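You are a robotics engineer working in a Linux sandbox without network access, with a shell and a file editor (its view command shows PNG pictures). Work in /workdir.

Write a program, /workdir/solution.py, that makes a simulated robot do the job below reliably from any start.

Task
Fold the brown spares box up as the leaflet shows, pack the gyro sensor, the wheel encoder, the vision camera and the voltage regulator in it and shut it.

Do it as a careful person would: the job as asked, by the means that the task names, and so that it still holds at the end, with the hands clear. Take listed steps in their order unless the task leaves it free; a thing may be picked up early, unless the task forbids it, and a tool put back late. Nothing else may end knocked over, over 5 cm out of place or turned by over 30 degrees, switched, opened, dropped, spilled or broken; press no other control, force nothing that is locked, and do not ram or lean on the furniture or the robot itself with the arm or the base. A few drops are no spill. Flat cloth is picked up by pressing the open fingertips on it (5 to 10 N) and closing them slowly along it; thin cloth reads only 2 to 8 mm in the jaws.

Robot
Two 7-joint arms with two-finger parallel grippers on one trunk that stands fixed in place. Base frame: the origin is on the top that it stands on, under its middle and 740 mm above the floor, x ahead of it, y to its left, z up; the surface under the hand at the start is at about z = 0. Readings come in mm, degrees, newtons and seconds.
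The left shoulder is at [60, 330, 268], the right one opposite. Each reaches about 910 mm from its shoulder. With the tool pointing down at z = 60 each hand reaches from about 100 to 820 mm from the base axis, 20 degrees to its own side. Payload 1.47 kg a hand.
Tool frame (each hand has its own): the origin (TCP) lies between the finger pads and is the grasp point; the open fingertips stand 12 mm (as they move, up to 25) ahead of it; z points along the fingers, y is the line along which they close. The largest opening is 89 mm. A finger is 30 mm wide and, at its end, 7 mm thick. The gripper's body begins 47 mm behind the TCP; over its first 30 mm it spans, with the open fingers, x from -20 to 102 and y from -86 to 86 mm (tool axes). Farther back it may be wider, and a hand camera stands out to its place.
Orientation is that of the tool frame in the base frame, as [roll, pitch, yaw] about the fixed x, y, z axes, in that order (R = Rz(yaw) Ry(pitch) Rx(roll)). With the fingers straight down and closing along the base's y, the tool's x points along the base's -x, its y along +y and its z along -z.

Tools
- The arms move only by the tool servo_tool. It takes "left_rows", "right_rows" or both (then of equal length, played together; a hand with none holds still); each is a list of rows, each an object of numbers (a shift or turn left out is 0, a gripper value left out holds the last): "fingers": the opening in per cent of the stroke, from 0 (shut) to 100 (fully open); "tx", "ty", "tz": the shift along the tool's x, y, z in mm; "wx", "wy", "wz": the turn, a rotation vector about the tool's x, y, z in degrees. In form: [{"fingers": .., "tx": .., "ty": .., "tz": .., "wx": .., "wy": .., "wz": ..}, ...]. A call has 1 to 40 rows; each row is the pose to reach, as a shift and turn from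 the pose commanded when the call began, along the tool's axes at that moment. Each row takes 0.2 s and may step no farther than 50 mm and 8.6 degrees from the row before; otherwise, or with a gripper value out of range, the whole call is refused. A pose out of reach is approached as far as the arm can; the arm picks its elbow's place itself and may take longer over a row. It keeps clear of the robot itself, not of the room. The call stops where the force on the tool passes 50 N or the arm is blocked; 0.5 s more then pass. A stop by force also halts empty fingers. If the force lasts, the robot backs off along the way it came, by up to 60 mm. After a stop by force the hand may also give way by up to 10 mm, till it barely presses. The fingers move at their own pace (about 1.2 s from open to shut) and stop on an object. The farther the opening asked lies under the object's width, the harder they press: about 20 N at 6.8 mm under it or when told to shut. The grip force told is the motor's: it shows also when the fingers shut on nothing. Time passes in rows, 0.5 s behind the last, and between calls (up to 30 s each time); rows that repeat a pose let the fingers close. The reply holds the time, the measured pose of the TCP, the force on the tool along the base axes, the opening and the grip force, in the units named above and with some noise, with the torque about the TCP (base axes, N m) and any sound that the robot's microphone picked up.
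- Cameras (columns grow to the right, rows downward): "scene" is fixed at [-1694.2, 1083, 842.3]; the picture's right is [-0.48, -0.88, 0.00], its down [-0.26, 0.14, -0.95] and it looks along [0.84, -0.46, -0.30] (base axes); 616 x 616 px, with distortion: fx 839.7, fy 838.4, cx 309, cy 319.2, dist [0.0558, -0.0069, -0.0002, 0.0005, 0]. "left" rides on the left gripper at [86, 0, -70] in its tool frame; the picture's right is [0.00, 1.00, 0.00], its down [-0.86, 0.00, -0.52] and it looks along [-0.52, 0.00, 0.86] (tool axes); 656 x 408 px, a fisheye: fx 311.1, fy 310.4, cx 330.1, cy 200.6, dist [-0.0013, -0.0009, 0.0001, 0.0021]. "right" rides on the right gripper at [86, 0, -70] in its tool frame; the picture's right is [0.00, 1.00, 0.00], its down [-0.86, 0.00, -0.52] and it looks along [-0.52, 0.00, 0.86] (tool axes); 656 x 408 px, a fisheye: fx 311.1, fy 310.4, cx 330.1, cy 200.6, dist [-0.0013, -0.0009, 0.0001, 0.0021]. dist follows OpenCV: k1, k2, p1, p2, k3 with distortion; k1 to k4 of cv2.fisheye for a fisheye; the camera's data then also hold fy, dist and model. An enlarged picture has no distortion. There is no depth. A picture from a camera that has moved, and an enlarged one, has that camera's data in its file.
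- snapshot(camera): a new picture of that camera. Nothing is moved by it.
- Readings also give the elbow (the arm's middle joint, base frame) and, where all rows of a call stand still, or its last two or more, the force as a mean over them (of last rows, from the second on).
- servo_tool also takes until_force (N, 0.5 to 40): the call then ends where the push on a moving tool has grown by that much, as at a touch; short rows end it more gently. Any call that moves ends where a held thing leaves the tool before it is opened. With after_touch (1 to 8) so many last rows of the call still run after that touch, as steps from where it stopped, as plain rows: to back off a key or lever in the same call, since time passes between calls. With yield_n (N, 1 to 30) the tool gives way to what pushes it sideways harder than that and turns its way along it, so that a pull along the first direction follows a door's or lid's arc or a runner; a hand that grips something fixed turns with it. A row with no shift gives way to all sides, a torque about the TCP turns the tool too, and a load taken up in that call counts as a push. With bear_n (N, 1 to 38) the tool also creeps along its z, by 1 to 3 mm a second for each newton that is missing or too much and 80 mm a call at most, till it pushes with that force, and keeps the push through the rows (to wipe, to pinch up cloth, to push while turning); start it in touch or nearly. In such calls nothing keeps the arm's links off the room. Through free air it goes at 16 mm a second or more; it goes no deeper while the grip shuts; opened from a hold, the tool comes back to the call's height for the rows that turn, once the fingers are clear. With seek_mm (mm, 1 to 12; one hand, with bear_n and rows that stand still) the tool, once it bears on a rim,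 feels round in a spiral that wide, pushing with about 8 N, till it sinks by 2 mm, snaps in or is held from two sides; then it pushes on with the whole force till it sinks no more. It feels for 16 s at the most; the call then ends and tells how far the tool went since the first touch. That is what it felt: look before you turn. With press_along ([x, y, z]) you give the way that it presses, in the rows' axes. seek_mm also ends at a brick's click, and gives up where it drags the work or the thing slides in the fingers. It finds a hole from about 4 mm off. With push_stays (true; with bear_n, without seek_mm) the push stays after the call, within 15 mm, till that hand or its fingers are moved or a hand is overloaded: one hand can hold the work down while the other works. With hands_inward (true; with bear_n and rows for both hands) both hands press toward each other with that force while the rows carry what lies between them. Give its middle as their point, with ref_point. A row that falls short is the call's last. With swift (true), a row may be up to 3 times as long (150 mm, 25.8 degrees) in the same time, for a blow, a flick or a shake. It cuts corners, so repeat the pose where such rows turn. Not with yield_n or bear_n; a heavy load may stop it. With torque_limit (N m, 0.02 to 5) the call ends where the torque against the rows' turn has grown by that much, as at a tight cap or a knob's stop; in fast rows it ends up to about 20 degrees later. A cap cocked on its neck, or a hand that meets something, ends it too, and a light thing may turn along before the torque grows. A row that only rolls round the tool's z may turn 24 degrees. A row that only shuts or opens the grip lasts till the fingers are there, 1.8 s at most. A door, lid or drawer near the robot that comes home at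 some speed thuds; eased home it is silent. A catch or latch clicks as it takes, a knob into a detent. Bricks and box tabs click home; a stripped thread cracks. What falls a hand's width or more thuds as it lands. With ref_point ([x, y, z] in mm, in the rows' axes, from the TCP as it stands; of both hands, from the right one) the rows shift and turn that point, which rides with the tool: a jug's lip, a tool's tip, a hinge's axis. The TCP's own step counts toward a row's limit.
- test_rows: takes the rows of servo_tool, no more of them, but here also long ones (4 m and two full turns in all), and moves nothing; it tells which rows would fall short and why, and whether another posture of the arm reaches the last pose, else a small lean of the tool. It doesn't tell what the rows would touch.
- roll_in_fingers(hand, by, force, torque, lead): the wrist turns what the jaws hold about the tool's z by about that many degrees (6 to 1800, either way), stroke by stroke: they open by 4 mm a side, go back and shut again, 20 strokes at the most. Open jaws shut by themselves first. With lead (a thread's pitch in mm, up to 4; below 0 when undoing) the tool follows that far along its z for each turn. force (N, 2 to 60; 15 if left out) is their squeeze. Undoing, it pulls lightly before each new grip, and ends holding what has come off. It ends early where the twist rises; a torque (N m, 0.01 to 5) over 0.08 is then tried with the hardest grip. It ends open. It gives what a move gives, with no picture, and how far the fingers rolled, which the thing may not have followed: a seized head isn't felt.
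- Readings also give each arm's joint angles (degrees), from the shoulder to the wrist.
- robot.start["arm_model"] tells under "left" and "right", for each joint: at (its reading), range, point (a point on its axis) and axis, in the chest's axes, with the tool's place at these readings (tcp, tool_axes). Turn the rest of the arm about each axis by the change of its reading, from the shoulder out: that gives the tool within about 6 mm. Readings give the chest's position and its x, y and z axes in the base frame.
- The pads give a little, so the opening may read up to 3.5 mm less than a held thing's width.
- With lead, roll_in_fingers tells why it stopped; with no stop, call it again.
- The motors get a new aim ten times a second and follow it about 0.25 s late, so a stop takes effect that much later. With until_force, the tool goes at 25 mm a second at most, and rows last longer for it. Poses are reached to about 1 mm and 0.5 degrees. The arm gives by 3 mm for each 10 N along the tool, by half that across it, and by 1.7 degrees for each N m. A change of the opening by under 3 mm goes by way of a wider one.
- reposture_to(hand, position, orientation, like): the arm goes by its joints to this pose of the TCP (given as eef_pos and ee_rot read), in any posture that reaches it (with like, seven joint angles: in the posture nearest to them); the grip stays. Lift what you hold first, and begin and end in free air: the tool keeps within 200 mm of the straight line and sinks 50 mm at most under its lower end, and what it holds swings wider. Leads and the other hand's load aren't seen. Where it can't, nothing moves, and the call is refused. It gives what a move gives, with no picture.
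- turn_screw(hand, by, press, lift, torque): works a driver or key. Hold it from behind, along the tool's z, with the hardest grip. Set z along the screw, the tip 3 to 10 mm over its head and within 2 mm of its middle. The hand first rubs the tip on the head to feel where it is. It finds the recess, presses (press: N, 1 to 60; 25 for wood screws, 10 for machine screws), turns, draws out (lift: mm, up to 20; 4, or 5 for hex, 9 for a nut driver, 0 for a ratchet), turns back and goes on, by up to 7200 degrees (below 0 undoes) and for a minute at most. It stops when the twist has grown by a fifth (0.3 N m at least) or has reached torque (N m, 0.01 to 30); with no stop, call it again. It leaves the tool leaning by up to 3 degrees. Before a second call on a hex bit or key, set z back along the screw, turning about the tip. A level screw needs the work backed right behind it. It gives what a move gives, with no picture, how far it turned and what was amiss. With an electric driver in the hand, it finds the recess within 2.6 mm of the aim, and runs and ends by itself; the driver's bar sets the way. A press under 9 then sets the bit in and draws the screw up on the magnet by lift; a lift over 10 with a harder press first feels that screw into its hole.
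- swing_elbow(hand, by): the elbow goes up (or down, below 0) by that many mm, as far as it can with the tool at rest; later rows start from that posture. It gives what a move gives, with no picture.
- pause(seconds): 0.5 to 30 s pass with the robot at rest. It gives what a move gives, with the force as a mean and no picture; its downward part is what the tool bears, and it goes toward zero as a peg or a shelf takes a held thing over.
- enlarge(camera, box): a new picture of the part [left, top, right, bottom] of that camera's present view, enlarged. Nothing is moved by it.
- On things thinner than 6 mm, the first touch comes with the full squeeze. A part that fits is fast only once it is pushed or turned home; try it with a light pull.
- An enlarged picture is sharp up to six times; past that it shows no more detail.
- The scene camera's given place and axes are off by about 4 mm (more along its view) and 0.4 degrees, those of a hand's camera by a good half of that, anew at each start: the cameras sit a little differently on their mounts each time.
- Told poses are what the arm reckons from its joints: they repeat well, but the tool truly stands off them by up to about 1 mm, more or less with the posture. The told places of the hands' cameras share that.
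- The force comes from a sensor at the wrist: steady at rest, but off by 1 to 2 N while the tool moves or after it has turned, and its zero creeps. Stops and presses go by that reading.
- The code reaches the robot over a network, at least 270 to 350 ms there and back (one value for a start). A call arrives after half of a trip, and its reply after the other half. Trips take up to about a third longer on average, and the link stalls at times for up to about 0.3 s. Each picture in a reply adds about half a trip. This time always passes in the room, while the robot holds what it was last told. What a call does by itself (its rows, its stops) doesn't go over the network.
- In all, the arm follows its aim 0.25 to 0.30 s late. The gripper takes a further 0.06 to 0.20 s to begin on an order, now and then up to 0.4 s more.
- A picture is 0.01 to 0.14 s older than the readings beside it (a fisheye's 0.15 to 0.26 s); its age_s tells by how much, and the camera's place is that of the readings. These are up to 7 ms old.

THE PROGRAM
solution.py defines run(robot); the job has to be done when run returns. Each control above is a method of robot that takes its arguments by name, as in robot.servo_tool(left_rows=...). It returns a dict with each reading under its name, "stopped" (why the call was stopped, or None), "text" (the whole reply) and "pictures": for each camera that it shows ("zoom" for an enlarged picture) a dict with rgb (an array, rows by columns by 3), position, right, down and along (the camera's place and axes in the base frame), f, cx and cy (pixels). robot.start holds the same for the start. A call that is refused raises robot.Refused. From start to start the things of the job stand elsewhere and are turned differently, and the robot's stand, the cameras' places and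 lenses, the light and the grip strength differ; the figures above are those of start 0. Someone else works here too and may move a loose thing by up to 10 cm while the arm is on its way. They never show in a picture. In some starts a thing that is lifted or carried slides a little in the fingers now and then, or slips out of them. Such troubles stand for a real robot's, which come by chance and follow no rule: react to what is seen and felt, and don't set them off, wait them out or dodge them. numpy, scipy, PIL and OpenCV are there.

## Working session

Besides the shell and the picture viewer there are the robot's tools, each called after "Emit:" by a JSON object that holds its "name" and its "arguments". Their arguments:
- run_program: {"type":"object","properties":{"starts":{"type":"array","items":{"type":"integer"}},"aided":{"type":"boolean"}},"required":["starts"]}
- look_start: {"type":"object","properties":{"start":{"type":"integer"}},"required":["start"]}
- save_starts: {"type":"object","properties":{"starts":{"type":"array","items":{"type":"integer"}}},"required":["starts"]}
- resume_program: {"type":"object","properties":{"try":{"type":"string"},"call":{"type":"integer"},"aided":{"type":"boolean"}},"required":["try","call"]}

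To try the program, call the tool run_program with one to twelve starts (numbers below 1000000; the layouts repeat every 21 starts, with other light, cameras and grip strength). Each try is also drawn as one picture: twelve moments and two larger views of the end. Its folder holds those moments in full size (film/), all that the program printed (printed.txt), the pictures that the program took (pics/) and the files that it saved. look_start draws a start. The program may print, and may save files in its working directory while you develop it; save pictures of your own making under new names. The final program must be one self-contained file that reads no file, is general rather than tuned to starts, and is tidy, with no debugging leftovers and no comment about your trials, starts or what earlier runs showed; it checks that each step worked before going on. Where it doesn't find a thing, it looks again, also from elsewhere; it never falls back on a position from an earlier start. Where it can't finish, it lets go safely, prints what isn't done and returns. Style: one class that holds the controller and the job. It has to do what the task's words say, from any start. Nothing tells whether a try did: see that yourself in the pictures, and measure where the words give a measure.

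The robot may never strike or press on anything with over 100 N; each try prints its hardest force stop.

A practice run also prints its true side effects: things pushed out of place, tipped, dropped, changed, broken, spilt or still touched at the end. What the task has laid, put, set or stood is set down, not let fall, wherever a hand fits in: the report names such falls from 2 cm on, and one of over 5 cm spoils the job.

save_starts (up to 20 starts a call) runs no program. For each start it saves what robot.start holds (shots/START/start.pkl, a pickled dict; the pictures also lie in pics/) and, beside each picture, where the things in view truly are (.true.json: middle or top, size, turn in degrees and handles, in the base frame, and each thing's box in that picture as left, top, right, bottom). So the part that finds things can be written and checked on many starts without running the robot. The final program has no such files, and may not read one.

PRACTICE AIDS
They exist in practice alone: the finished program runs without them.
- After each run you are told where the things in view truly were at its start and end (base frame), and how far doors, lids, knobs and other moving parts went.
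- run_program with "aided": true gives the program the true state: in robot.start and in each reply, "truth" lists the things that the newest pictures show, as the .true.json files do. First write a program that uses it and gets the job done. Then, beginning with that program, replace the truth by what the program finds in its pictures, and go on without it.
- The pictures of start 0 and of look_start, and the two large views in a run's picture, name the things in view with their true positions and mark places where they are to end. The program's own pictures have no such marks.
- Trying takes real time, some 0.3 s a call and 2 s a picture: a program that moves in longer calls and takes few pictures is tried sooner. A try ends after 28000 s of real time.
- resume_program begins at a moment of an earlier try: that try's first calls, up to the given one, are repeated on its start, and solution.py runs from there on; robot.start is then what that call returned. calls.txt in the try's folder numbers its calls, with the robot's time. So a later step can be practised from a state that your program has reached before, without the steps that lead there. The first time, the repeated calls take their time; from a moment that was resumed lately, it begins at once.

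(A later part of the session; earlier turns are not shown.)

Emit:
{"name": "run_program", "arguments": {"starts": [210,211,212,213,214,215,216,217,218,219,220]}}

```text
start 210: the program ran to its end; ended at 1037 s after 392 calls; force stops 0; side effects: none; picture: runs/086_start210/film.png
truly, at the start (base frame, mm): brown spares box middle [169.0, -136.0, 2.0], turned -180.0 degrees; gyro sensor middle [-3.0, 162.0, 17.0], turned -100.0 degrees; wheel encoder middle [69.0, 192.0, 17.0], turned -93.0 degrees; vision camera middle [141.0, 162.0, 18.0], turned -86.0 degrees; voltage regulator middle [213.0, 198.0, 17.0], turned -79.0 degrees; leaflet middle [460.0, -101.0, 133.0], turned -76.0 degrees; brown spares box left front ear middle [283.0, -28.0, 2.0], turned to -0.0 degrees (shut 90.0, open 0.0); brown spares box left side middle [284.0, -135.0, 2.0], turned to 0.0 degrees (shut 90.0, open 0.0); brown spares box left back ear middle [284.0, -240.0, 2.0], turned to 0.0 degrees (shut 90.0, open 0.0)
truly, at the end (base frame, mm): brown spares box middle [197.0, -5.0, 2.0], turned 180.0 degrees; gyro sensor middle [236.0, -39.0, 11.0], turned -90.0 degrees; wheel encoder middle [159.0, -43.0, 11.0], turned -88.0 degrees; vision camera middle [237.0, 23.0, 12.0], turned -90.0 degrees; voltage regulator middle [158.0, 22.0, 11.0], turned 90.0 degrees; leaflet middle [460.0, -101.0, 133.0], turned -76.0 degrees; brown spares box left back ear middle [262.0, -84.0, 25.0], turned to 89.4 degrees (shut 90.0, open 0.0); brown spares box wall top middle [197.0, 74.0, 49.0], turned to 85.7 degrees (shut 90.0, open 0.0); brown spares box left front ear middle [260.0, 73.0, 25.0], turned to 89.6 degrees (shut 90.0, open 0.0); brown spares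 box back wall middle [197.0, -88.0, 25.0], turned to 87.3 degrees (shut 90.0, open 0.0); spares board middle [105.0, 180.0, 5.0], turned -90.0 degrees; brown spares box front wall middle [197.0, 77.0, 25.0], turned to 89.4 degrees (shut 90.0, open 0.0); brown spares box inner wall middle [197.0, 70.0, 26.0], turned to 93.4 degrees (shut 90.0, open 0.0); brown spares box lid flap middle [197.0, 65.0, 29.0], turned to 86.9 degrees (shut 90.0, open 0.0); brown spares box right back ear middle [131.0, -83.0, 25.0], turned to 89.4 degrees (shut 90.0, open 0.0); brown spares box left lid wing middle [284.0, -9.0, 30.0], turned to 88.6 degrees (shut 90.0, open 0.0)
truly, parts that move: brown spares box left front ear turns from 90 (shut) to 0 (open) degrees: -0 at the start, -33.8 to 162.8 on the way, 89.6 at the end; brown spares box left side turns from 90 (shut) to 0 (open) degrees: 0 at the start, 0 to 148.2 on the way, 89.2 at the end; brown spares box left back ear turns from 90 (shut) to 0 (open) degrees: 0 at the start, -33.7 to 166 on the way, 89.4 at the end; brown spares box left lid wing turns from 90 (shut) to 0 (open) degrees: 0 at the start, 0 to 94.8 on the way, 88.6 at the end; brown spares box lid turns from 90 (shut) to 0 (open) degrees: 0 at the start, -2.3 to 92.7 on the way, 92.7 at the end; brown spares box back wall turns from 90 (shut) to 0 (open) degrees: -0 at the start, -0.1 to 90.1 on the way, 87.3 at the end; brown spares box lid flap turns from 90 (shut) to 0 (open) degrees: 0 at the start, -26.8 to 117.5 on the way, 86.9 at the end; brown spares box right back ear turns from 90 (shut) to 0 (open) degrees: 0 at the start, -32.1 to 169.5 on the way, 89.4 at the end
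The box is folded, packed and shut.

start 211: the program ran to its end; ended at 1020 s after 390 calls; force stops 0; side effects: none; picture: runs/086_start211/film.png
truly, at the start (base frame, mm): brown spares box middle [94.0, -148.0, 2.0], turned -176.0 degrees; gyro sensor middle [-3.0, 162.0, 17.0], turned -100.0 degrees; wheel encoder middle [69.0, 192.0, 17.0], turned -93.0 degrees; vision camera middle [141.0, 162.0, 18.0], turned -86.0 degrees; voltage regulator middle [213.0, 198.0, 17.0], turned -79.0 degrees; leaflet middle [426.0, -144.0, 133.0], turned -88.0 degrees; brown spares box left front ear middle [201.0, -33.0, 2.0], turned to -0.0 degrees (shut 90.0, open 0.0)
truly, at the end (base frame, mm): brown spares box middle [198.0, -1.0, 2.0], turned -180.0 degrees; gyro sensor middle [237.0, -39.0, 11.0], turned -90.0 degrees; wheel encoder middle [158.0, -46.0, 11.0], turned -93.0 degrees; vision camera middle [237.0, 20.0, 12.0], turned -90.0 degrees; voltage regulator middle [160.0, 18.0, 11.0], turned 90.0 degrees; leaflet middle [439.0, -142.0, 133.0], turned -86.0 degrees; brown spares box wall top middle [198.0, 77.0, 49.0], turned to 86.7 degrees (shut 90.0, open 0.0); brown spares box left back ear middle [263.0, -80.0, 25.0], turned to 89.4 degrees (shut 90.0, open 0.0); brown spares box left front ear middle [261.0, 77.0, 25.0], turned to 89.6 degrees (shut 90.0, open 0.0); brown spares box back wall middle [198.0, -84.0, 25.0], turned to 87.3 degrees (shut 90.0, open 0.0); brown spares box front wall middle [198.0, 81.0, 25.0], turned to 89.4 degrees (shut 90.0, open 0.0); spares board middle [105.0, 180.0, 5.0], turned -90.0 degrees; brown spares box inner wall middle [198.0, 74.0, 26.0], turned to 92.4 degrees (shut 90.0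, open 0.0); brown spares box lid flap middle [198.0, 69.0, 30.0], turned to 87.0 degrees (shut 90.0, open 0.0); brown spares box right back ear middle [133.0, -80.0, 25.0], turned to 89.4 degrees (shut 90.0, open 0.0); brown spares box lid middle [198.0, -8.0, 49.0], turned to 92.5 degrees (shut 90.0, open 0.0)
truly, parts that move: brown spares box left front ear turns from 90 (shut) to 0 (open) degrees: -0 at the start, -30.5 to 164.1 on the way, 89.6 at the end; brown spares box left lid wing turns from 90 (shut) to 0 (open) degrees: 0 at the start, 0 to 94.1 on the way, 88.8 at the end; brown spares box left back ear turns from 90 (shut) to 0 (open) degrees: 0 at the start, -30.5 to 167.3 on the way, 89.4 at the end; brown spares box lid turns from 90 (shut) to 0 (open) degrees: 0 at the start, -2.4 to 92.5 on the way, 92.5 at the end; brown spares box left side turns from 90 (shut) to 0 (open) degrees: 0 at the start, 0 to 147.5 on the way, 89.2 at the end; brown spares box back wall turns from 90 (shut) to 0 (open) degrees: -0 at the start, -0.2 to 87.3 on the way, 87.3 at the end; brown spares box lid flap turns from 90 (shut) to 0 (open) degrees: 0 at the start, -29.3 to 118 on the way, 87 at the end; brown spares box right lid wing turns from 90 (shut) to 0 (open) degrees: 0 at the start, 0 to 95.3 on the way, 88.2 at the end
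The box is folded, packed and shut.

start 212: the program ran to its end; ended at 1066 s after 389 calls; force stops 0; side effects: none; picture: runs/086_start212/film.png
truly, at the start (base frame, mm): brown spares box middle [84.0, -167.0, 2.0], turned -176.0 degrees; gyro sensor middle [-3.0, 162.0, 17.0], turned -100.0 degrees; brown spares box inside top [84.0, -168.0, 3.0], turned -176.0 degrees; wheel encoder middle [69.0, 192.0, 17.0], turned -93.0 degrees; vision camera middle [141.0, 162.0, 18.0], turned -86.0 degrees; voltage regulator middle [213.0, 198.0, 17.0], turned -79.0 degrees; leaflet middle [494.0, -123.0, 133.0], turned -72.0 degrees; brown spares box left front ear middle [192.0, -52.0, 2.0], turned to -0.0 degrees (shut 90.0, open 0.0); brown spares box left side middle [199.0, -159.0, 2.0], turned to 0.0 degrees (shut 90.0, open 0.0); spares board middle [105.0, 180.0, 5.0], turned -90.0 degrees; brown spares box inner wall middle [73.0, -8.0, 2.0], turned to 0.0 degrees (shut 90.0, open 0.0); brown spares box wall top middle [75.0, -35.0, 2.0], turned to -0.0 degrees (shut 90.0, open 0.0); brown spares box front wall middle [77.0, -62.0, 2.0], turned to -0.0 degrees (shut 90.0, open 0.0); brown spares box left back ear middle [206.0, -263.0, 2.0], turned to 0.0 degrees (shut 90.0, open 0.0)
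truly, at the end (base frame, mm): brown spares box middle [198.0, -6.0, 2.0], turned -180.0 degrees; gyro sensor middle [237.0, -42.0, 11.0], turned -90.0 degrees; wheel encoder middle [159.0, -45.0, 11.0], turned -92.0 degrees; vision camera middle [237.0, 21.0, 12.0], turned -90.0 degrees; voltage regulator middle [159.0, 21.0, 11.0], turned 90.0 degrees; leaflet middle [494.0, -123.0, 133.0], turned -72.0 degrees; brown spares box left back ear middle [264.0, -84.0, 25.0], turned to 89.4 degrees (shut 90.0, open 0.0); brown spares box wall top middle [197.0, 72.0, 49.0], turned to 86.9 degrees (shut 90.0, open 0.0); brown spares box left front ear middle [260.0, 73.0, 25.0], turned to 89.6 degrees (shut 90.0, open 0.0); brown spares box back wall middle [198.0, -89.0, 25.0], turned to 87.3 degrees (shut 90.0, open 0.0); spares board middle [105.0, 180.0, 5.0], turned -90.0 degrees; brown spares box front wall middle [197.0, 75.0, 25.0], turned to 89.4 degrees (shut 90.0, open 0.0); brown spares box inner wall middle [197.0, 68.0, 26.0], turned to 92.2 degrees (shut 90.0, open 0.0); brown spares box lid flap middle [197.0, 64.0, 30.0], turned to 87.0 degrees (shut 90.0, open 0.0); brown spares box right back ear middle [133.0, -85.0, 25.0], turned to 89.4 degrees (shut 90.0, open 0.0); brown spares box lid middle [198.0, -14.0, 49.0], turned to 92.6 degrees (shut 90.0, open 0.0)
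truly, parts that move: brown spares box left front ear turns from 90 (shut) to 0 (open) degrees: -0 at the start, -34 to 164.1 on the way, 89.6 at the end; brown spares box left side turns from 90 (shut) to 0 (open) degrees: 0 at the start, 0 to 148.3 on the way, 89.2 at the end; brown spares box inner wall turns from 90 (shut) to 0 (open) degrees: 0 at the start, 0 to 104.8 on the way, 92.2 at the end; brown spares box wall top turns from 90 (shut) to 0 (open) degrees: -0 at the start, -0 to 97.9 on the way, 86.9 at the end; brown spares box front wall turns from 90 (shut) to 0 (open) degrees: -0 at the start, -0 to 90.6 on the way, 89.4 at the end; brown spares box left back ear turns from 90 (shut) to 0 (open) degrees: 0 at the start, -33.9 to 166.8 on the way, 89.4 at the end; brown spares box left lid wing turns from 90 (shut) to 0 (open) degrees: 0 at the start, 0 to 94.7 on the way, 88.7 at the end; brown spares box lid turns from 90 (shut) to 0 (open) degrees: 0 at the start, -2.3 to 92.6 on the way, 92.6 at the end
The box is folded, packed and shut.

start 213: the program ran to its end; ended at 1119 s after 419 calls; force stops 0; side effects: none; picture: runs/086_start213/film.png
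truly, at the start (base frame, mm): brown spares box middle [96.0, -153.0, 2.0], turned -9.0 degrees; gyro sensor middle [203.0, -462.0, 17.0], turned 80.0 degrees; brown spares box inside top [97.0, -151.0, 3.0], turned -9.0 degrees; wheel encoder middle [131.0, -492.0, 17.0], turned 87.0 degrees; vision camera middle [59.0, -462.0, 18.0], turned 94.0 degrees; voltage regulator middle [-13.0, -498.0, 17.0], turned 101.0 degrees; brown spares box right back ear middle [226.0, -67.0, 2.0], turned to 0.0 degrees (shut 90.0, open 0.0); brown spares box right lid wing middle [232.0, 37.0, 2.0], turned to 0.0 degrees (shut 90.0, open 0.0); brown spares box right side middle [210.0, -171.0, 2.0], turned to 0.0 degrees (shut 90.0, open 0.0); brown spares box back wall middle [112.0, -49.0, 2.0], turned to -0.0 degrees (shut 90.0, open 0.0); brown spares box lid middle [128.0, 50.0, 2.0], turned to 0.0 degrees (shut 90.0, open 0.0); brown spares box right front ear middle [193.0, -277.0, 2.0], turned to -0.0 degrees (shut 90.0, open 0.0); spares board middle [95.0, -480.0, 5.0], turned 90.0 degrees; brown spares box lid flap middle [142.0, 144.0, 2.0], turned to 0.0 degrees (shut 90.0, open 0.0)
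truly, at the end (base frame, mm): brown spares box middle [199.0, 5.0, 2.0], turned -1.0 degrees; brown spares box right back ear middle [266.0, 83.0, 25.0], turned to 89.4 degrees (shut 90.0, open 0.0); brown spares box wall top middle [198.0, -73.0, 49.0], turned to 87.6 degrees (shut 90.0, open 0.0); brown spares box back wall middle [200.0, 88.0, 25.0], turned to 87.3 degrees (shut 90.0, open 0.0); brown spares box front wall middle [198.0, -76.0, 25.0], turned to 89.4 degrees (shut 90.0, open 0.0); spares board middle [95.0, -480.0, 5.0], turned 90.0 degrees; brown spares box inner wall middle [198.0, -69.0, 26.0], turned to 91.6 degrees (shut 90.0, open 0.0); brown spares box lid flap middle [198.0, -65.0, 29.0], turned to 86.9 degrees (shut 90.0, open 0.0); brown spares box lid middle [199.0, 13.0, 49.0], turned to 92.7 degrees (shut 90.0, open 0.0); brown spares box right lid wing middle [287.0, 8.0, 30.0], turned to 88.4 degrees (shut 90.0, open 0.0); brown spares box right side middle [291.0, 4.0, 25.0], turned to 89.2 degrees (shut 90.0, open 0.0)
truly, parts that move: brown spares box right back ear turns from 90 (shut) to 0 (open) degrees: 0 at the start, -33.3 to 165.7 on the way, 89.4 at the end; brown spares box right lid wing turns from 90 (shut) to 0 (open) degrees: 0 at the start, 0 to 95.3 on the way, 88.4 at the end; brown spares box right side turns from 90 (shut) to 0 (open) degrees: 0 at the start, 0 to 148.1 on the way, 89.2 at the end; brown spares box back wall turns from 90 (shut) to 0 (open) degrees: -0 at the start, -0.4 to 88.4 on the way, 87.3 at the end; brown spares box lid turns from 90 (shut) to 0 (open) degrees: 0 at the start, -2.2 to 92.7 on the way, 92.7 at the end; brown spares box right front ear turns from 90 (shut) to 0 (open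) degrees: -0 at the start, -33.4 to 164.4 on the way, 89.6 at the end; brown spares box lid flap turns from 90 (shut) to 0 (open) degrees: 0 at the start, -25.6 to 118.5 on the way, 86.9 at the end; brown spares box wall top turns from 90 (shut) to 0 (open) degrees: -0 at the start, -0 to 98 on the way, 87.6 at the end
The box is folded, packed and shut.

start 214: the program ran to its end; ended at 1017 s after 388 calls; force stops 0; side effects: none; picture: runs/086_start214/film.png
truly, at the start (base frame, mm): brown spares box middle [109.0, -148.0, 2.0], turned 178.0 degrees; gyro sensor middle [47.0, 162.0, 17.0], turned -100.0 degrees; brown spares box inside top [109.0, -149.0, 3.0], turned 178.0 degrees; wheel encoder middle [119.0, 192.0, 17.0], turned -93.0 degrees; vision camera middle [191.0, 162.0, 18.0], turned -86.0 degrees; voltage regulator middle [263.0, 198.0, 17.0], turned -79.0 degrees; leaflet middle [540.0, -98.0, 133.0], turned -94.0 degrees; brown spares box left front ear middle [227.0, -44.0, 2.0], turned to -0.0 degrees (shut 90.0, open 0.0); brown spares box left side middle [224.0, -151.0, 2.0], turned to 0.0 degrees (shut 90.0, open 0.0)
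truly, at the end (base frame, mm): brown spares box middle [199.0, -5.0, 2.0], turned -179.0 degrees; gyro sensor middle [239.0, -39.0, 11.0], turned -89.0 degrees; brown spares box inside top [199.0, -6.0, 3.0], turned -179.0 degrees; wheel encoder middle [158.0, -43.0, 11.0], turned -107.0 degrees; vision camera middle [239.0, 23.0, 12.0], turned 91.0 degrees; voltage regulator middle [160.0, 20.0, 11.0], turned 91.0 degrees; spares board middle [155.0, 180.0, 5.0], turned -90.0 degrees; brown spares box left back ear middle [265.0, -82.0, 25.0], turned to 89.4 degrees (shut 90.0, open 0.0); brown spares box wall top middle [198.0, 74.0, 49.0], turned to 86.1 degrees (shut 90.0, open 0.0); brown spares box left front ear middle [261.0, 74.0, 25.0], turned to 89.6 degrees (shut 90.0, open 0.0); brown spares box back wall middle [200.0, -87.0, 25.0], turned to 87.3 degrees (shut 90.0, open 0.0); brown spares box front wall middle [198.0, 77.0, 25.0], turned to 89.4 degrees (shut 90.0, open 0.0); leaflet middle [540.0, -98.0, 133.0], turned -94.0 degrees; brown spares box lid flap middle [198.0, 66.0, 30.0], turned to 87.1 degrees (shut 90.0, open 0.0); brown spares box inner wall middle [198.0, 70.0, 26.0], turned to 93.0 degrees (shut 90.0, open 0.0); brown spares box right back ear middle [134.0, -84.0, 25.0], turned to 89.4 degrees (shut 90.0, open 0.0)
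truly, parts that move: brown spares box left front ear turns from 90 (shut) to 0 (open) degrees: -0 at the start, -33.7 to 163.9 on the way, 89.6 at the end; brown spares box left side turns from 90 (shut) to 0 (open) degrees: 0 at the start, 0 to 148.2 on the way, 89.1 at the end; brown spares box left lid wing turns from 90 (shut) to 0 (open) degrees: 0 at the start, -0.1 to 94.4 on the way, 89.2 at the end; brown spares box left back ear turns from 90 (shut) to 0 (open) degrees: 0 at the start, -33.6 to 166.5 on the way, 89.4 at the end; brown spares box lid turns from 90 (shut) to 0 (open) degrees: 0 at the start, -2.2 to 92.4 on the way, 92.4 at the end; brown spares box back wall turns from 90 (shut) to 0 (open) degrees: -0 at the start, -0.2 to 87.5 on the way, 87.3 at the end; brown spares box lid flap turns from 90 (shut) to 0 (open) degrees: 0 at the start, -27.2 to 117.7 on the way, 87.1 at the end; brown spares box right lid wing turns from 90 (shut) to 0 (open) degrees: 0 at the start, 0 to 95.5 on the way, 88.2 at the end
The box is folded, packed and shut.

start 215: the program ran to its end; ended at 1054 s after 402 calls; force stops 0; side effects: none; picture: runs/086_start215/film.png
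truly, at the start (base frame, mm): brown spares box middle [163.0, -140.0, 2.0], turned -175.0 degrees; gyro sensor middle [-3.0, 162.0, 17.0], turned -100.0 degrees; brown spares box inside top [163.0, -142.0, 3.0], turned -175.0 degrees; wheel encoder middle [69.0, 192.0, 17.0], turned -93.0 degrees; vision camera middle [141.0, 162.0, 18.0], turned -86.0 degrees; voltage regulator middle [213.0, 198.0, 17.0], turned -79.0 degrees; leaflet middle [485.0, -147.0, 133.0], turned -83.0 degrees; brown spares box left front ear middle [267.0, -23.0, 2.0], turned to -0.0 degrees (shut 90.0, open 0.0); brown spares box left side middle [277.0, -130.0, 2.0], turned to 0.0 degrees (shut 90.0, open 0.0); brown spares box left back ear middle [286.0, -234.0, 2.0], turned to 0.0 degrees (shut 90.0, open 0.0); brown spares box front wall middle [153.0, -35.0, 2.0], turned to -0.0 degrees (shut 90.0, open 0.0); brown spares box wall top middle [151.0, -9.0, 2.0], turned to -0.0 degrees (shut 90.0, open 0.0); brown spares box inner wall middle [148.0, 18.0, 2.0], turned to 0.0 degrees (shut 90.0, open 0.0); brown spares box left lid wing middle [286.0, -338.0, 2.0], turned to 0.0 degrees (shut 90.0, open 0.0); spares board middle [105.0, 180.0, 5.0], turned -90.0 degrees; brown spares box back wall middle [172.0, -245.0, 2.0], turned to -0.0 degrees (shut 90.0, open 0.0)
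truly, at the end (base frame, mm): brown spares box middle [199.0, -5.0, 2.0], turned -179.0 degrees; gyro sensor middle [238.0, -40.0, 11.0], turned -89.0 degrees; brown spares box inside top [199.0, -6.0, 3.0], turned -179.0 degrees; wheel encoder middle [160.0, -44.0, 11.0], turned -93.0 degrees; vision camera middle [238.0, 22.0, 12.0], turned 0.0 degrees; voltage regulator middle [159.0, 22.0, 11.0], turned 91.0 degrees; leaflet middle [485.0, -147.0, 133.0], turned -83.0 degrees; brown spares box left back ear middle [265.0, -82.0, 25.0], turned to 89.4 degrees (shut 90.0, open 0.0); brown spares box wall top middle [198.0, 74.0, 49.0], turned to 86.5 degrees (shut 90.0, open 0.0); brown spares box left front ear middle [260.0, 74.0, 25.0], turned to 89.6 degrees (shut 90.0, open 0.0); brown spares box back wall middle [199.0, -87.0, 25.0], turned to 87.3 degrees (shut 90.0, open 0.0); spares board middle [105.0, 180.0, 5.0], turned -90.0 degrees; brown spares box front wall middle [198.0, 77.0, 25.0], turned to 89.4 degrees (shut 90.0, open 0.0); brown spares box inner wall middle [198.0, 70.0, 26.0], turned to 92.6 degrees (shut 90.0, open 0.0); brown spares box lid flap middle [198.0, 66.0, 30.0], turned to 86.9 degrees (shut 90.0, open 0.0); brown spares box right back ear middle [134.0, -84.0, 25.0], turned to 89.4 degrees (shut 90.0, open 0.0)
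truly, parts that move: brown spares box left front ear turns from 90 (shut) to 0 (open) degrees: -0 at the start, -30.7 to 163.4 on the way, 89.6 at the end; brown spares box left side turns from 90 (shut) to 0 (open) degrees: 0 at the start, 0 to 147.5 on the way, 89.2 at the end; brown spares box left back ear turns from 90 (shut) to 0 (open) degrees: 0 at the start, -30.6 to 168.5 on the way, 89.4 at the end; brown spares box front wall turns from 90 (shut) to 0 (open) degrees: -0 at the start, -0 to 90.6 on the way, 89.4 at the end; brown spares box wall top turns from 90 (shut) to 0 (open) degrees: -0 at the start, -0 to 97.1 on the way, 86.5 at the end; brown spares box inner wall turns from 90 (shut) to 0 (open) degrees: 0 at the start, 0 to 107 on the way, 92.6 at the end; brown spares box left lid wing turns from 90 (shut) to 0 (open) degrees: 0 at the start, 0 to 94.9 on the way, 89 at the end; brown spares box back wall turns from 90 (shut) to 0 (open) degrees: -0 at the start, -0.1 to 89.4 on the way, 87.3 at the end
The box is folded, packed and shut.

start 216: the program ran to its end; ended at 1150 s after 417 calls; force stops 0; side effects: none; picture: runs/086_start216/film.png
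truly, at the start (base frame, mm): brown spares box middle [168.0, -157.0, 2.0], turned -3.0 degrees; gyro sensor middle [203.0, -462.0, 17.0], turned 80.0 degrees; brown spares box inside top [168.0, -156.0, 3.0], turned -3.0 degrees; wheel encoder middle [131.0, -493.0, 17.0], turned 87.0 degrees; vision camera middle [59.0, -462.0, 18.0], turned 94.0 degrees; voltage regulator middle [-13.0, -498.0, 17.0], turned 101.0 degrees; brown spares box right back ear middle [287.0, -58.0, 2.0], turned to 0.0 degrees (shut 90.0, open 0.0); brown spares box right side middle [283.0, -163.0, 2.0], turned to 0.0 degrees (shut 90.0, open 0.0); brown spares box right lid wing middle [283.0, 46.0, 2.0], turned to 0.0 degrees (shut 90.0, open 0.0); brown spares box back wall middle [173.0, -52.0, 2.0], turned to -0.0 degrees (shut 90.0, open 0.0); brown spares box lid middle [178.0, 48.0, 2.0], turned to 0.0 degrees (shut 90.0, open 0.0); brown spares box right front ear middle [277.0, -270.0, 2.0], turned to -0.0 degrees (shut 90.0, open 0.0); brown spares box lid flap middle [182.0, 143.0, 2.0], turned to 0.0 degrees (shut 90.0, open 0.0); brown spares box front wall middle [162.0, -263.0, 2.0], turned to -0.0 degrees (shut 90.0, open 0.0); spares board middle [95.0, -480.0, 5.0], turned 90.0 degrees; brown spares box wall top middle [161.0, -289.0, 2.0], turned to -0.0 degrees (shut 90.0, open 0.0)
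truly, at the end (base frame, mm): brown spares box middle [201.0, 5.0, 2.0], turned -1.0 degrees; brown spares box right back ear middle [267.0, 82.0, 25.0], turned to 89.4 degrees (shut 90.0, open 0.0); brown spares box wall top middle [199.0, -74.0, 49.0], turned to 86.6 degrees (shut 90.0, open 0.0); brown spares box right front ear middle [262.0, -74.0, 25.0], turned to 89.6 degrees (shut 90.0, open 0.0); brown spares box back wall middle [202.0, 88.0, 25.0], turned to 87.3 degrees (shut 90.0, open 0.0); brown spares box front wall middle [199.0, -77.0, 25.0], turned to 89.4 degrees (shut 90.0, open 0.0); brown spares box inner wall middle [200.0, -70.0, 26.0], turned to 92.5 degrees (shut 90.0, open 0.0); spares board middle [95.0, -480.0, 5.0], turned 90.0 degrees; brown spares box lid flap middle [200.0, -65.0, 30.0], turned to 87.0 degrees (shut 90.0, open 0.0); brown spares box lid middle [201.0, 12.0, 49.0], turned to 92.6 degrees (shut 90.0, open 0.0); brown spares box right lid wing middle [288.0, 8.0, 31.0], turned to 88.3 degrees (shut 90.0, open 0.0); brown spares box right side middle [292.0, 4.0, 25.0], turned to 89.2 degrees (shut 90.0, open 0.0)
truly, parts that move: brown spares box right back ear turns from 90 (shut) to 0 (open) degrees: 0 at the start, -33.7 to 166.5 on the way, 89.4 at the end; brown spares box right side turns from 90 (shut) to 0 (open) degrees: 0 at the start, 0 to 148.1 on the way, 89.2 at the end; brown spares box right lid wing turns from 90 (shut) to 0 (open) degrees: 0 at the start, 0 to 95.3 on the way, 88.3 at the end; brown spares box back wall turns from 90 (shut) to 0 (open) degrees: -0 at the start, -0.2 to 89.8 on the way, 87.3 at the end; brown spares box lid turns from 90 (shut) to 0 (open) degrees: 0 at the start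, -2.1 to 92.6 on the way, 92.6 at the end; brown spares box right front ear turns from 90 (shut) to 0 (open) degrees: -0 at the start, -33.7 to 162.7 on the way, 89.6 at the end; brown spares box lid flap turns from 90 (shut) to 0 (open) degrees: 0 at the start, -26.6 to 118.1 on the way, 87 at the end; brown spares box front wall turns from 90 (shut) to 0 (open) degrees: -0 at the start, -0 to 90.6 on the way, 89.4 at the end
The box is folded, packed and shut.

start 217: the program ran to its end; ended at 1056 s after 387 calls; force stops 0; side effects: none; picture: runs/086_start217/film.png
truly, at the start (base frame, mm): brown spares box middle [207.0, -137.0, 2.0], turned 179.0 degrees; gyro sensor middle [47.0, 162.0, 17.0], turned -100.0 degrees; brown spares box inside top [207.0, -139.0, 3.0], turned 179.0 degrees; wheel encoder middle [119.0, 192.0, 17.0], turned -93.0 degrees; vision camera middle [191.0, 162.0, 18.0], turned -86.0 degrees; voltage regulator middle [263.0, 198.0, 17.0], turned -79.0 degrees; leaflet middle [491.0, -182.0, 133.0], turned -91.0 degrees; brown spares box left front ear middle [324.0, -32.0, 2.0], turned to -0.0 degrees (shut 90.0, open 0.0); brown spares box left side middle [322.0, -139.0, 2.0], turned to 0.0 degrees (shut 90.0, open 0.0); brown spares box front wall middle [209.0, -32.0, 2.0], turned to -0.0 degrees (shut 90.0, open 0.0); brown spares box wall top middle [209.0, -5.0, 2.0], turned to -0.0 degrees (shut 90.0, open 0.0); brown spares box left back ear middle [320.0, -244.0, 2.0], turned to 0.0 degrees (shut 90.0, open 0.0); brown spares box inner wall middle [209.0, 21.0, 2.0], turned to 0.0 degrees (shut 90.0, open 0.0); spares board middle [155.0, 180.0, 5.0], turned -90.0 degrees; brown spares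 box back wall middle [206.0, -243.0, 2.0], turned to -0.0 degrees (shut 90.0, open 0.0); brown spares box left lid wing middle [309.0, -347.0, 2.0], turned to 0.0 degrees (shut 90.0, open 0.0)
truly, at the end (base frame, mm): brown spares box middle [200.0, -5.0, 2.0], turned -179.0 degrees; gyro sensor middle [237.0, -40.0, 11.0], turned -89.0 degrees; wheel encoder middle [160.0, -45.0, 11.0], turned -86.0 degrees; vision camera middle [237.0, 23.0, 12.0], turned 91.0 degrees; voltage regulator middle [160.0, 20.0, 11.0], turned 91.0 degrees; leaflet middle [491.0, -182.0, 133.0], turned -91.0 degrees; spares board middle [155.0, 180.0, 5.0], turned -90.0 degrees; brown spares box left back ear middle [266.0, -83.0, 25.0], turned to 89.4 degrees (shut 90.0, open 0.0); brown spares box wall top middle [199.0, 73.0, 49.0], turned to 85.8 degrees (shut 90.0, open 0.0); brown spares box left front ear middle [261.0, 74.0, 25.0], turned to 89.6 degrees (shut 90.0, open 0.0); brown spares box back wall middle [200.0, -88.0, 25.0], turned to 87.3 degrees (shut 90.0, open 0.0); brown spares box front wall middle [199.0, 77.0, 25.0], turned to 89.4 degrees (shut 90.0, open 0.0); brown spares box inner wall middle [199.0, 69.0, 26.0], turned to 93.3 degrees (shut 90.0, open 0.0); brown spares box right back ear middle [135.0, -84.0, 25.0], turned to 89.4 degrees (shut 90.0, open 0.0); brown spares box lid middle [200.0, -12.0, 49.0], turned to 92.4 degrees (shut 90.0, open 0.0); brown spares box left lid wing middle [287.0, -8.0, 31.0], turned to 88.7 degrees (shut 90.0, open 0.0)
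truly, parts that move: brown spares box left front ear turns from 90 (shut) to 0 (open) degrees: -0 at the start, -28 to 164.8 on the way, 89.6 at the end; brown spares box left side turns from 90 (shut) to 0 (open) degrees: 0 at the start, 0 to 146.9 on the way, 89.1 at the end; brown spares box front wall turns from 90 (shut) to 0 (open) degrees: -0 at the start, -0 to 90.6 on the way, 89.4 at the end; brown spares box wall top turns from 90 (shut) to 0 (open) degrees: -0 at the start, -0 to 97.9 on the way, 85.8 at the end; brown spares box left back ear turns from 90 (shut) to 0 (open) degrees: 0 at the start, -27.9 to 167.6 on the way, 89.4 at the end; brown spares box inner wall turns from 90 (shut) to 0 (open) degrees: 0 at the start, 0 to 107.9 on the way, 93.3 at the end; brown spares box back wall turns from 90 (shut) to 0 (open) degrees: -0 at the start, -0.2 to 89.7 on the way, 87.3 at the end; brown spares box left lid wing turns from 90 (shut) to 0 (open) degrees: 0 at the start, -0.1 to 95 on the way, 88.7 at the end
The box is folded, packed and shut.

start 218: the program ran to its end; ended at 1174 s after 422 calls; force stops 0; side effects: none; picture: runs/086_start218/film.png
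truly, at the start (base frame, mm): brown spares box middle [173.0, -165.0, 2.0], turned 2.0 degrees; gyro sensor middle [203.0, -462.0, 17.0], turned 80.0 degrees; brown spares box inside top [173.0, -163.0, 3.0], turned 2.0 degrees; wheel encoder middle [131.0, -492.0, 17.0], turned 87.0 degrees; vision camera middle [59.0, -462.0, 18.0], turned 94.0 degrees; voltage regulator middle [-13.0, -498.0, 17.0], turned 101.0 degrees; brown spares box right back ear middle [284.0, -56.0, 2.0], turned to 0.0 degrees (shut 90.0, open 0.0); brown spares box right side middle [288.0, -160.0, 2.0], turned to 0.0 degrees (shut 90.0, open 0.0); brown spares box right lid wing middle [270.0, 47.0, 2.0], turned to 0.0 degrees (shut 90.0, open 0.0); brown spares box back wall middle [169.0, -59.0, 2.0], turned to -0.0 degrees (shut 90.0, open 0.0); brown spares box right front ear middle [292.0, -268.0, 2.0], turned to -0.0 degrees (shut 90.0, open 0.0); brown spares box lid middle [165.0, 40.0, 2.0], turned to 0.0 degrees (shut 90.0, open 0.0); spares board middle [95.0, -480.0, 5.0], turned 90.0 degrees; brown spares box lid flap middle [162.0, 136.0, 2.0], turned to 0.0 degrees (shut 90.0, open 0.0); brown spares box front wall middle [177.0, -270.0, 2.0], turned to -0.0 degrees (shut 90.0, open 0.0)
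truly, at the end (base frame, mm): brown spares box middle [198.0, 5.0, 2.0], turned -1.0 degrees; brown spares box right back ear middle [265.0, 83.0, 25.0], turned to 89.4 degrees (shut 90.0, open 0.0); brown spares box wall top middle [197.0, -73.0, 49.0], turned to 87.1 degrees (shut 90.0, open 0.0); brown spares box back wall middle [199.0, 88.0, 25.0], turned to 87.3 degrees (shut 90.0, open 0.0); brown spares box front wall middle [197.0, -77.0, 25.0], turned to 89.4 degrees (shut 90.0, open 0.0); spares board middle [95.0, -480.0, 5.0], turned 90.0 degrees; brown spares box inner wall middle [197.0, -70.0, 26.0], turned to 92.1 degrees (shut 90.0, open 0.0); brown spares box lid flap middle [197.0, -65.0, 30.0], turned to 86.9 degrees (shut 90.0, open 0.0); brown spares box lid middle [198.0, 12.0, 49.0], turned to 92.6 degrees (shut 90.0, open 0.0); brown spares box right lid wing middle [286.0, 8.0, 31.0], turned to 88.7 degrees (shut 90.0, open 0.0); brown spares box right side middle [290.0, 4.0, 25.0], turned to 89.2 degrees (shut 90.0, open 0.0)
truly, parts that move: brown spares box right back ear turns from 90 (shut) to 0 (open) degrees: 0 at the start, -29.2 to 166.1 on the way, 89.4 at the end; brown spares box right side turns from 90 (shut) to 0 (open) degrees: 0 at the start, 0 to 147.1 on the way, 89.2 at the end; brown spares box right lid wing turns from 90 (shut) to 0 (open) degrees: 0 at the start, 0 to 95.2 on the way, 88.7 at the end; brown spares box back wall turns from 90 (shut) to 0 (open) degrees: -0 at the start, -0.2 to 90.3 on the way, 87.3 at the end; brown spares box right front ear turns from 90 (shut) to 0 (open) degrees: -0 at the start, -29.2 to 164.9 on the way, 89.6 at the end; brown spares box lid turns from 90 (shut) to 0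 (open) degrees: 0 at the start, -2.4 to 92.6 on the way, 92.6 at the end; brown spares box lid flap turns from 90 (shut) to 0 (open) degrees: 0 at the start, -26 to 117.7 on the way, 86.9 at the end; brown spares box front wall turns from 90 (shut) to 0 (open) degrees: -0 at the start, -0 to 90.6 on the way, 89.4 at the end
The box is folded, packed and shut.

start 219: the program ran to its end; ended at 1058 s after 397 calls; force stops 0; side effects: none; picture: runs/086_start219/film.png
truly, at the start (base frame, mm): brown spares box middle [41.0, -158.0, 2.0], turned 177.0 degrees; gyro sensor middle [-3.0, 162.0, 17.0], turned -100.0 degrees; brown spares box inside top [41.0, -160.0, 3.0], turned 177.0 degrees; wheel encoder middle [69.0, 192.0, 17.0], turned -93.0 degrees; vision camera middle [141.0, 162.0, 18.0], turned -86.0 degrees; voltage regulator middle [213.0, 198.0, 17.0], turned -79.0 degrees; leaflet middle [438.0, -204.0, 133.0], turned -86.0 degrees
truly, at the end (base frame, mm): brown spares box middle [200.0, -5.0, 2.0], turned -180.0 degrees; gyro sensor middle [239.0, -39.0, 11.0], turned -89.0 degrees; brown spares box inside top [200.0, -6.0, 3.0], turned -180.0 degrees; wheel encoder middle [160.0, -44.0, 11.0], turned -92.0 degrees; vision camera middle [238.0, 24.0, 12.0], turned -90.0 degrees; voltage regulator middle [161.0, 23.0, 11.0], turned 91.0 degrees; leaflet middle [444.0, -204.0, 133.0], turned -86.0 degrees; brown spares box left back ear middle [266.0, -83.0, 25.0], turned to 89.4 degrees (shut 90.0, open 0.0); brown spares box wall top middle [199.0, 74.0, 49.0], turned to 84.3 degrees (shut 90.0, open 0.0); brown spares box left front ear middle [262.0, 74.0, 25.0], turned to 89.6 degrees (shut 90.0, open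 0.0); brown spares box back wall middle [200.0, -87.0, 25.0], turned to 87.3 degrees (shut 90.0, open 0.0); spares board middle [105.0, 180.0, 5.0], turned -90.0 degrees; brown spares box front wall middle [199.0, 77.0, 25.0], turned to 89.4 degrees (shut 90.0, open 0.0); brown spares box inner wall middle [199.0, 70.0, 26.0], turned to 94.8 degrees (shut 90.0, open 0.0); brown spares box lid flap middle [199.0, 65.0, 30.0], turned to 87.0 degrees (shut 90.0, open 0.0); brown spares box right back ear middle [135.0, -84.0, 25.0], turned to 89.4 degrees (shut 90.0, open 0.0)
truly, parts that move: brown spares box left back ear turns from 90 (shut) to 0 (open) degrees: 0 at the start, -30 to 167.9 on the way, 89.4 at the end; brown spares box left lid wing turns from 90 (shut) to 0 (open) degrees: 0 at the start, 0 to 94.8 on the way, 89 at the end; brown spares box left side turns from 90 (shut) to 0 (open) degrees: 0 at the start, 0 to 147.3 on the way, 89.2 at the end; brown spares box lid turns from 90 (shut) to 0 (open) degrees: 0 at the start, -2.1 to 92.5 on the way, 92.5 at the end; brown spares box back wall turns from 90 (shut) to 0 (open) degrees: -0 at the start, -0.2 to 88.4 on the way, 87.3 at the end; brown spares box lid flap turns from 90 (shut) to 0 (open) degrees: 0 at the start, -26.2 to 119.6 on the way, 87 at the end; brown spares box left front ear turns from 90 (shut) to 0 (open) degrees: -0 at the start, -30.1 to 163.9 on the way, 89.6 at the end; brown spares box front wall turns from 90 (shut) to 0 (open) degrees: -0 at the start, -0 to 90.6 on the way, 89.4 at the end
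The box is folded, packed and shut.

start 220: the program ran to its end; ended at 1011 s after 389 calls; force stops 0; side effects: none; picture: runs/086_start220/film.png
truly, at the start (base frame, mm): brown spares box middle [152.0, -159.0, 2.0], turned 178.0 degrees; gyro sensor middle [-3.0, 162.0, 17.0], turned -100.0 degrees; brown spares box inside top [152.0, -161.0, 3.0], turned 178.0 degrees; wheel encoder middle [69.0, 192.0, 17.0], turned -93.0 degrees; vision camera middle [141.0, 162.0, 18.0], turned -86.0 degrees; voltage regulator middle [213.0, 198.0, 17.0], turned -79.0 degrees; leaflet middle [441.0, -105.0, 133.0], turned -88.0 degrees; brown spares box left front ear middle [271.0, -55.0, 2.0], turned to -0.0 degrees (shut 90.0, open 0.0); brown spares box left side middle [268.0, -163.0, 2.0], turned to 0.0 degrees (shut 90.0, open 0.0)
truly, at the end (base frame, mm): brown spares box middle [199.0, -4.0, 2.0], turned -179.0 degrees; gyro sensor middle [238.0, -40.0, 11.0], turned -90.0 degrees; wheel encoder middle [162.0, -44.0, 11.0], turned -92.0 degrees; vision camera middle [238.0, 23.0, 12.0], turned -90.0 degrees; voltage regulator middle [160.0, 20.0, 11.0], turned 91.0 degrees; leaflet middle [441.0, -105.0, 133.0], turned -88.0 degrees; brown spares box left back ear middle [266.0, -82.0, 25.0], turned to 89.4 degrees (shut 90.0, open 0.0); brown spares box wall top middle [198.0, 74.0, 49.0], turned to 86.0 degrees (shut 90.0, open 0.0); brown spares box left front ear middle [261.0, 75.0, 26.0], turned to 89.6 degrees (shut 90.0, open 0.0); brown spares box back wall middle [201.0, -87.0, 25.0], turned to 87.3 degrees (shut 90.0, open 0.0); spares board middle [105.0, 180.0, 5.0], turned -90.0 degrees; brown spares box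 front wall middle [198.0, 77.0, 25.0], turned to 89.4 degrees (shut 90.0, open 0.0); brown spares box lid flap middle [198.0, 66.0, 30.0], turned to 87.2 degrees (shut 90.0, open 0.0); brown spares box inner wall middle [198.0, 70.0, 26.0], turned to 93.1 degrees (shut 90.0, open 0.0); brown spares box right back ear middle [135.0, -84.0, 25.0], turned to 89.4 degrees (shut 90.0, open 0.0); brown spares box lid middle [200.0, -12.0, 49.0], turned to 92.3 degrees (shut 90.0, open 0.0)
truly, parts that move: brown spares box left front ear turns from 90 (shut) to 0 (open) degrees: -0 at the start, -31.9 to 163.4 on the way, 89.6 at the end; brown spares box left side turns from 90 (shut) to 0 (open) degrees: 0 at the start, 0 to 147.9 on the way, 89.1 at the end; brown spares box left lid wing turns from 90 (shut) to 0 (open) degrees: 0 at the start, 0 to 95.6 on the way, 88.2 at the end; brown spares box left back ear turns from 90 (shut) to 0 (open) degrees: 0 at the start, -31.9 to 167.4 on the way, 89.4 at the end; brown spares box lid turns from 90 (shut) to 0 (open) degrees: 0 at the start, -2.2 to 92.3 on the way, 92.3 at the end; brown spares box back wall turns from 90 (shut) to 0 (open) degrees: -0 at the start, -0.1 to 89.7 on the way, 87.3 at the end; brown spares box lid flap turns from 90 (shut) to 0 (open) degrees: 0 at the start, -26.6 to 117.7 on the way, 87.2 at the end; brown spares box right lid wing turns from 90 (shut) to 0 (open) degrees: 0 at the start, 0 to 95.2 on the way, 88.1 at the end
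The box is folded, packed and shut.
```

```bash
cd /workdir; for r in runs/085_* runs/086_*; do echo -n "$r: test_rows $(grep -c test_rows $r/calls.txt) snaps $(grep -c snapshot $r/calls.txt) "; grep -v -E 'servo_tool$|snapshot$|test_rows$|reposture_to$|swing_elbow$' $r/calls.txt | cut -c1-90 | tr '\n' ';' | cut -c1-400; echo; done; cat dev/mont.py; for s in 213 216 218; do ls runs/086_start$s/pics/*.png | tail -4 | head -1; done
```

```text
runs/085_start200: test_rows 4 snaps 62 
runs/085_start201: test_rows 4 snaps 57 
runs/085_start202: test_rows 4 snaps 59 
runs/085_start203: test_rows 4 snaps 57 
runs/085_start204: test_rows 4 snaps 57 
runs/085_start205: test_rows 4 snaps 56 
runs/085_start206: test_rows 4 snaps 57 
runs/085_start207: test_rows 4 snaps 59 
runs/085_start208: test_rows 4 snaps 57 
runs/085_start209: test_rows 4 snaps 57 
runs/086_start210: test_rows 4 snaps 57 
runs/086_start211: test_rows 4 snaps 57 
runs/086_start212: test_rows 4 snaps 57 
runs/086_start213: test_rows 5 snaps 64 
runs/086_start214: test_rows 4 snaps 56 
runs/086_start215: test_rows 5 snaps 59 
runs/086_start216: test_rows 4 snaps 65 
runs/086_start217: test_rows 4 snaps 56 
runs/086_start218: test_rows 5 snaps 65 
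runs/086_start219: test_rows 4 snaps 59 
runs/086_start220: test_rows 4 snaps 57 
import sys,glob
from PIL import Image, ImageDraw
# usage: mont.py cols scale files...
cols=int(sys.argv[1]); sc=float(sys.argv[2]); fs=sys.argv[3:]
ims=[Image.open(f).convert('RGB') for f in fs]; ims=[i.resize((int(i.width*sc),int(i.height*sc)),Image.LANCZOS) for i in ims]
w=max(i.width for i in ims); rows=[ims[i:i+cols] for i in range(0,len(ims),cols)]; hs=[max(i.height for i in r) for r in rows]
W=Image.new('RGB',(w*cols,sum(hs))); d=ImageDraw.Draw(W); k=0
for j,r in enumerate(rows):
    for i,im in enumerate(r):
        W.paste(im,(i*w,sum(hs[:j]))); d.text((i*w+3,sum(hs[:j])+2),'/'.join(fs[k].split('/')[-2:])[:-4],fill=(255,255,0),stroke_width=1,stroke_fill=(0,0,0)); k+=1
W.save('/tmp/a.png')
runs/086_start213/pics/442_right.png
runs/086_start216/pics/439_right.png
runs/086_start218/pics/443_right.png
```

```bash
cd /workdir; python3 dev/mont.py 3 0.6 runs/086_start213/pics/442_right.png runs/086_start216/pics/439_right.png runs/086_start218/pics/443_right.png $(for s in 213 216 218; do ls runs/086_start$s/pics/*.png | tail -1; done); cp /tmp/a.png /tmp/b.png; python3 dev/mont.py 6 0.33 $(ls runs/086_start215/pics/*.png | tail -19 | head -16) ; cp /tmp/a.png /tmp/c.png;  python3 dev/mont.py 6 0.33 $(ls runs/086_start213/pics/*.png | tail -21 | head -18) $(ls runs/086_start218/pics/*.png | tail -21 | head -18)
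```

```text
(no output)
```

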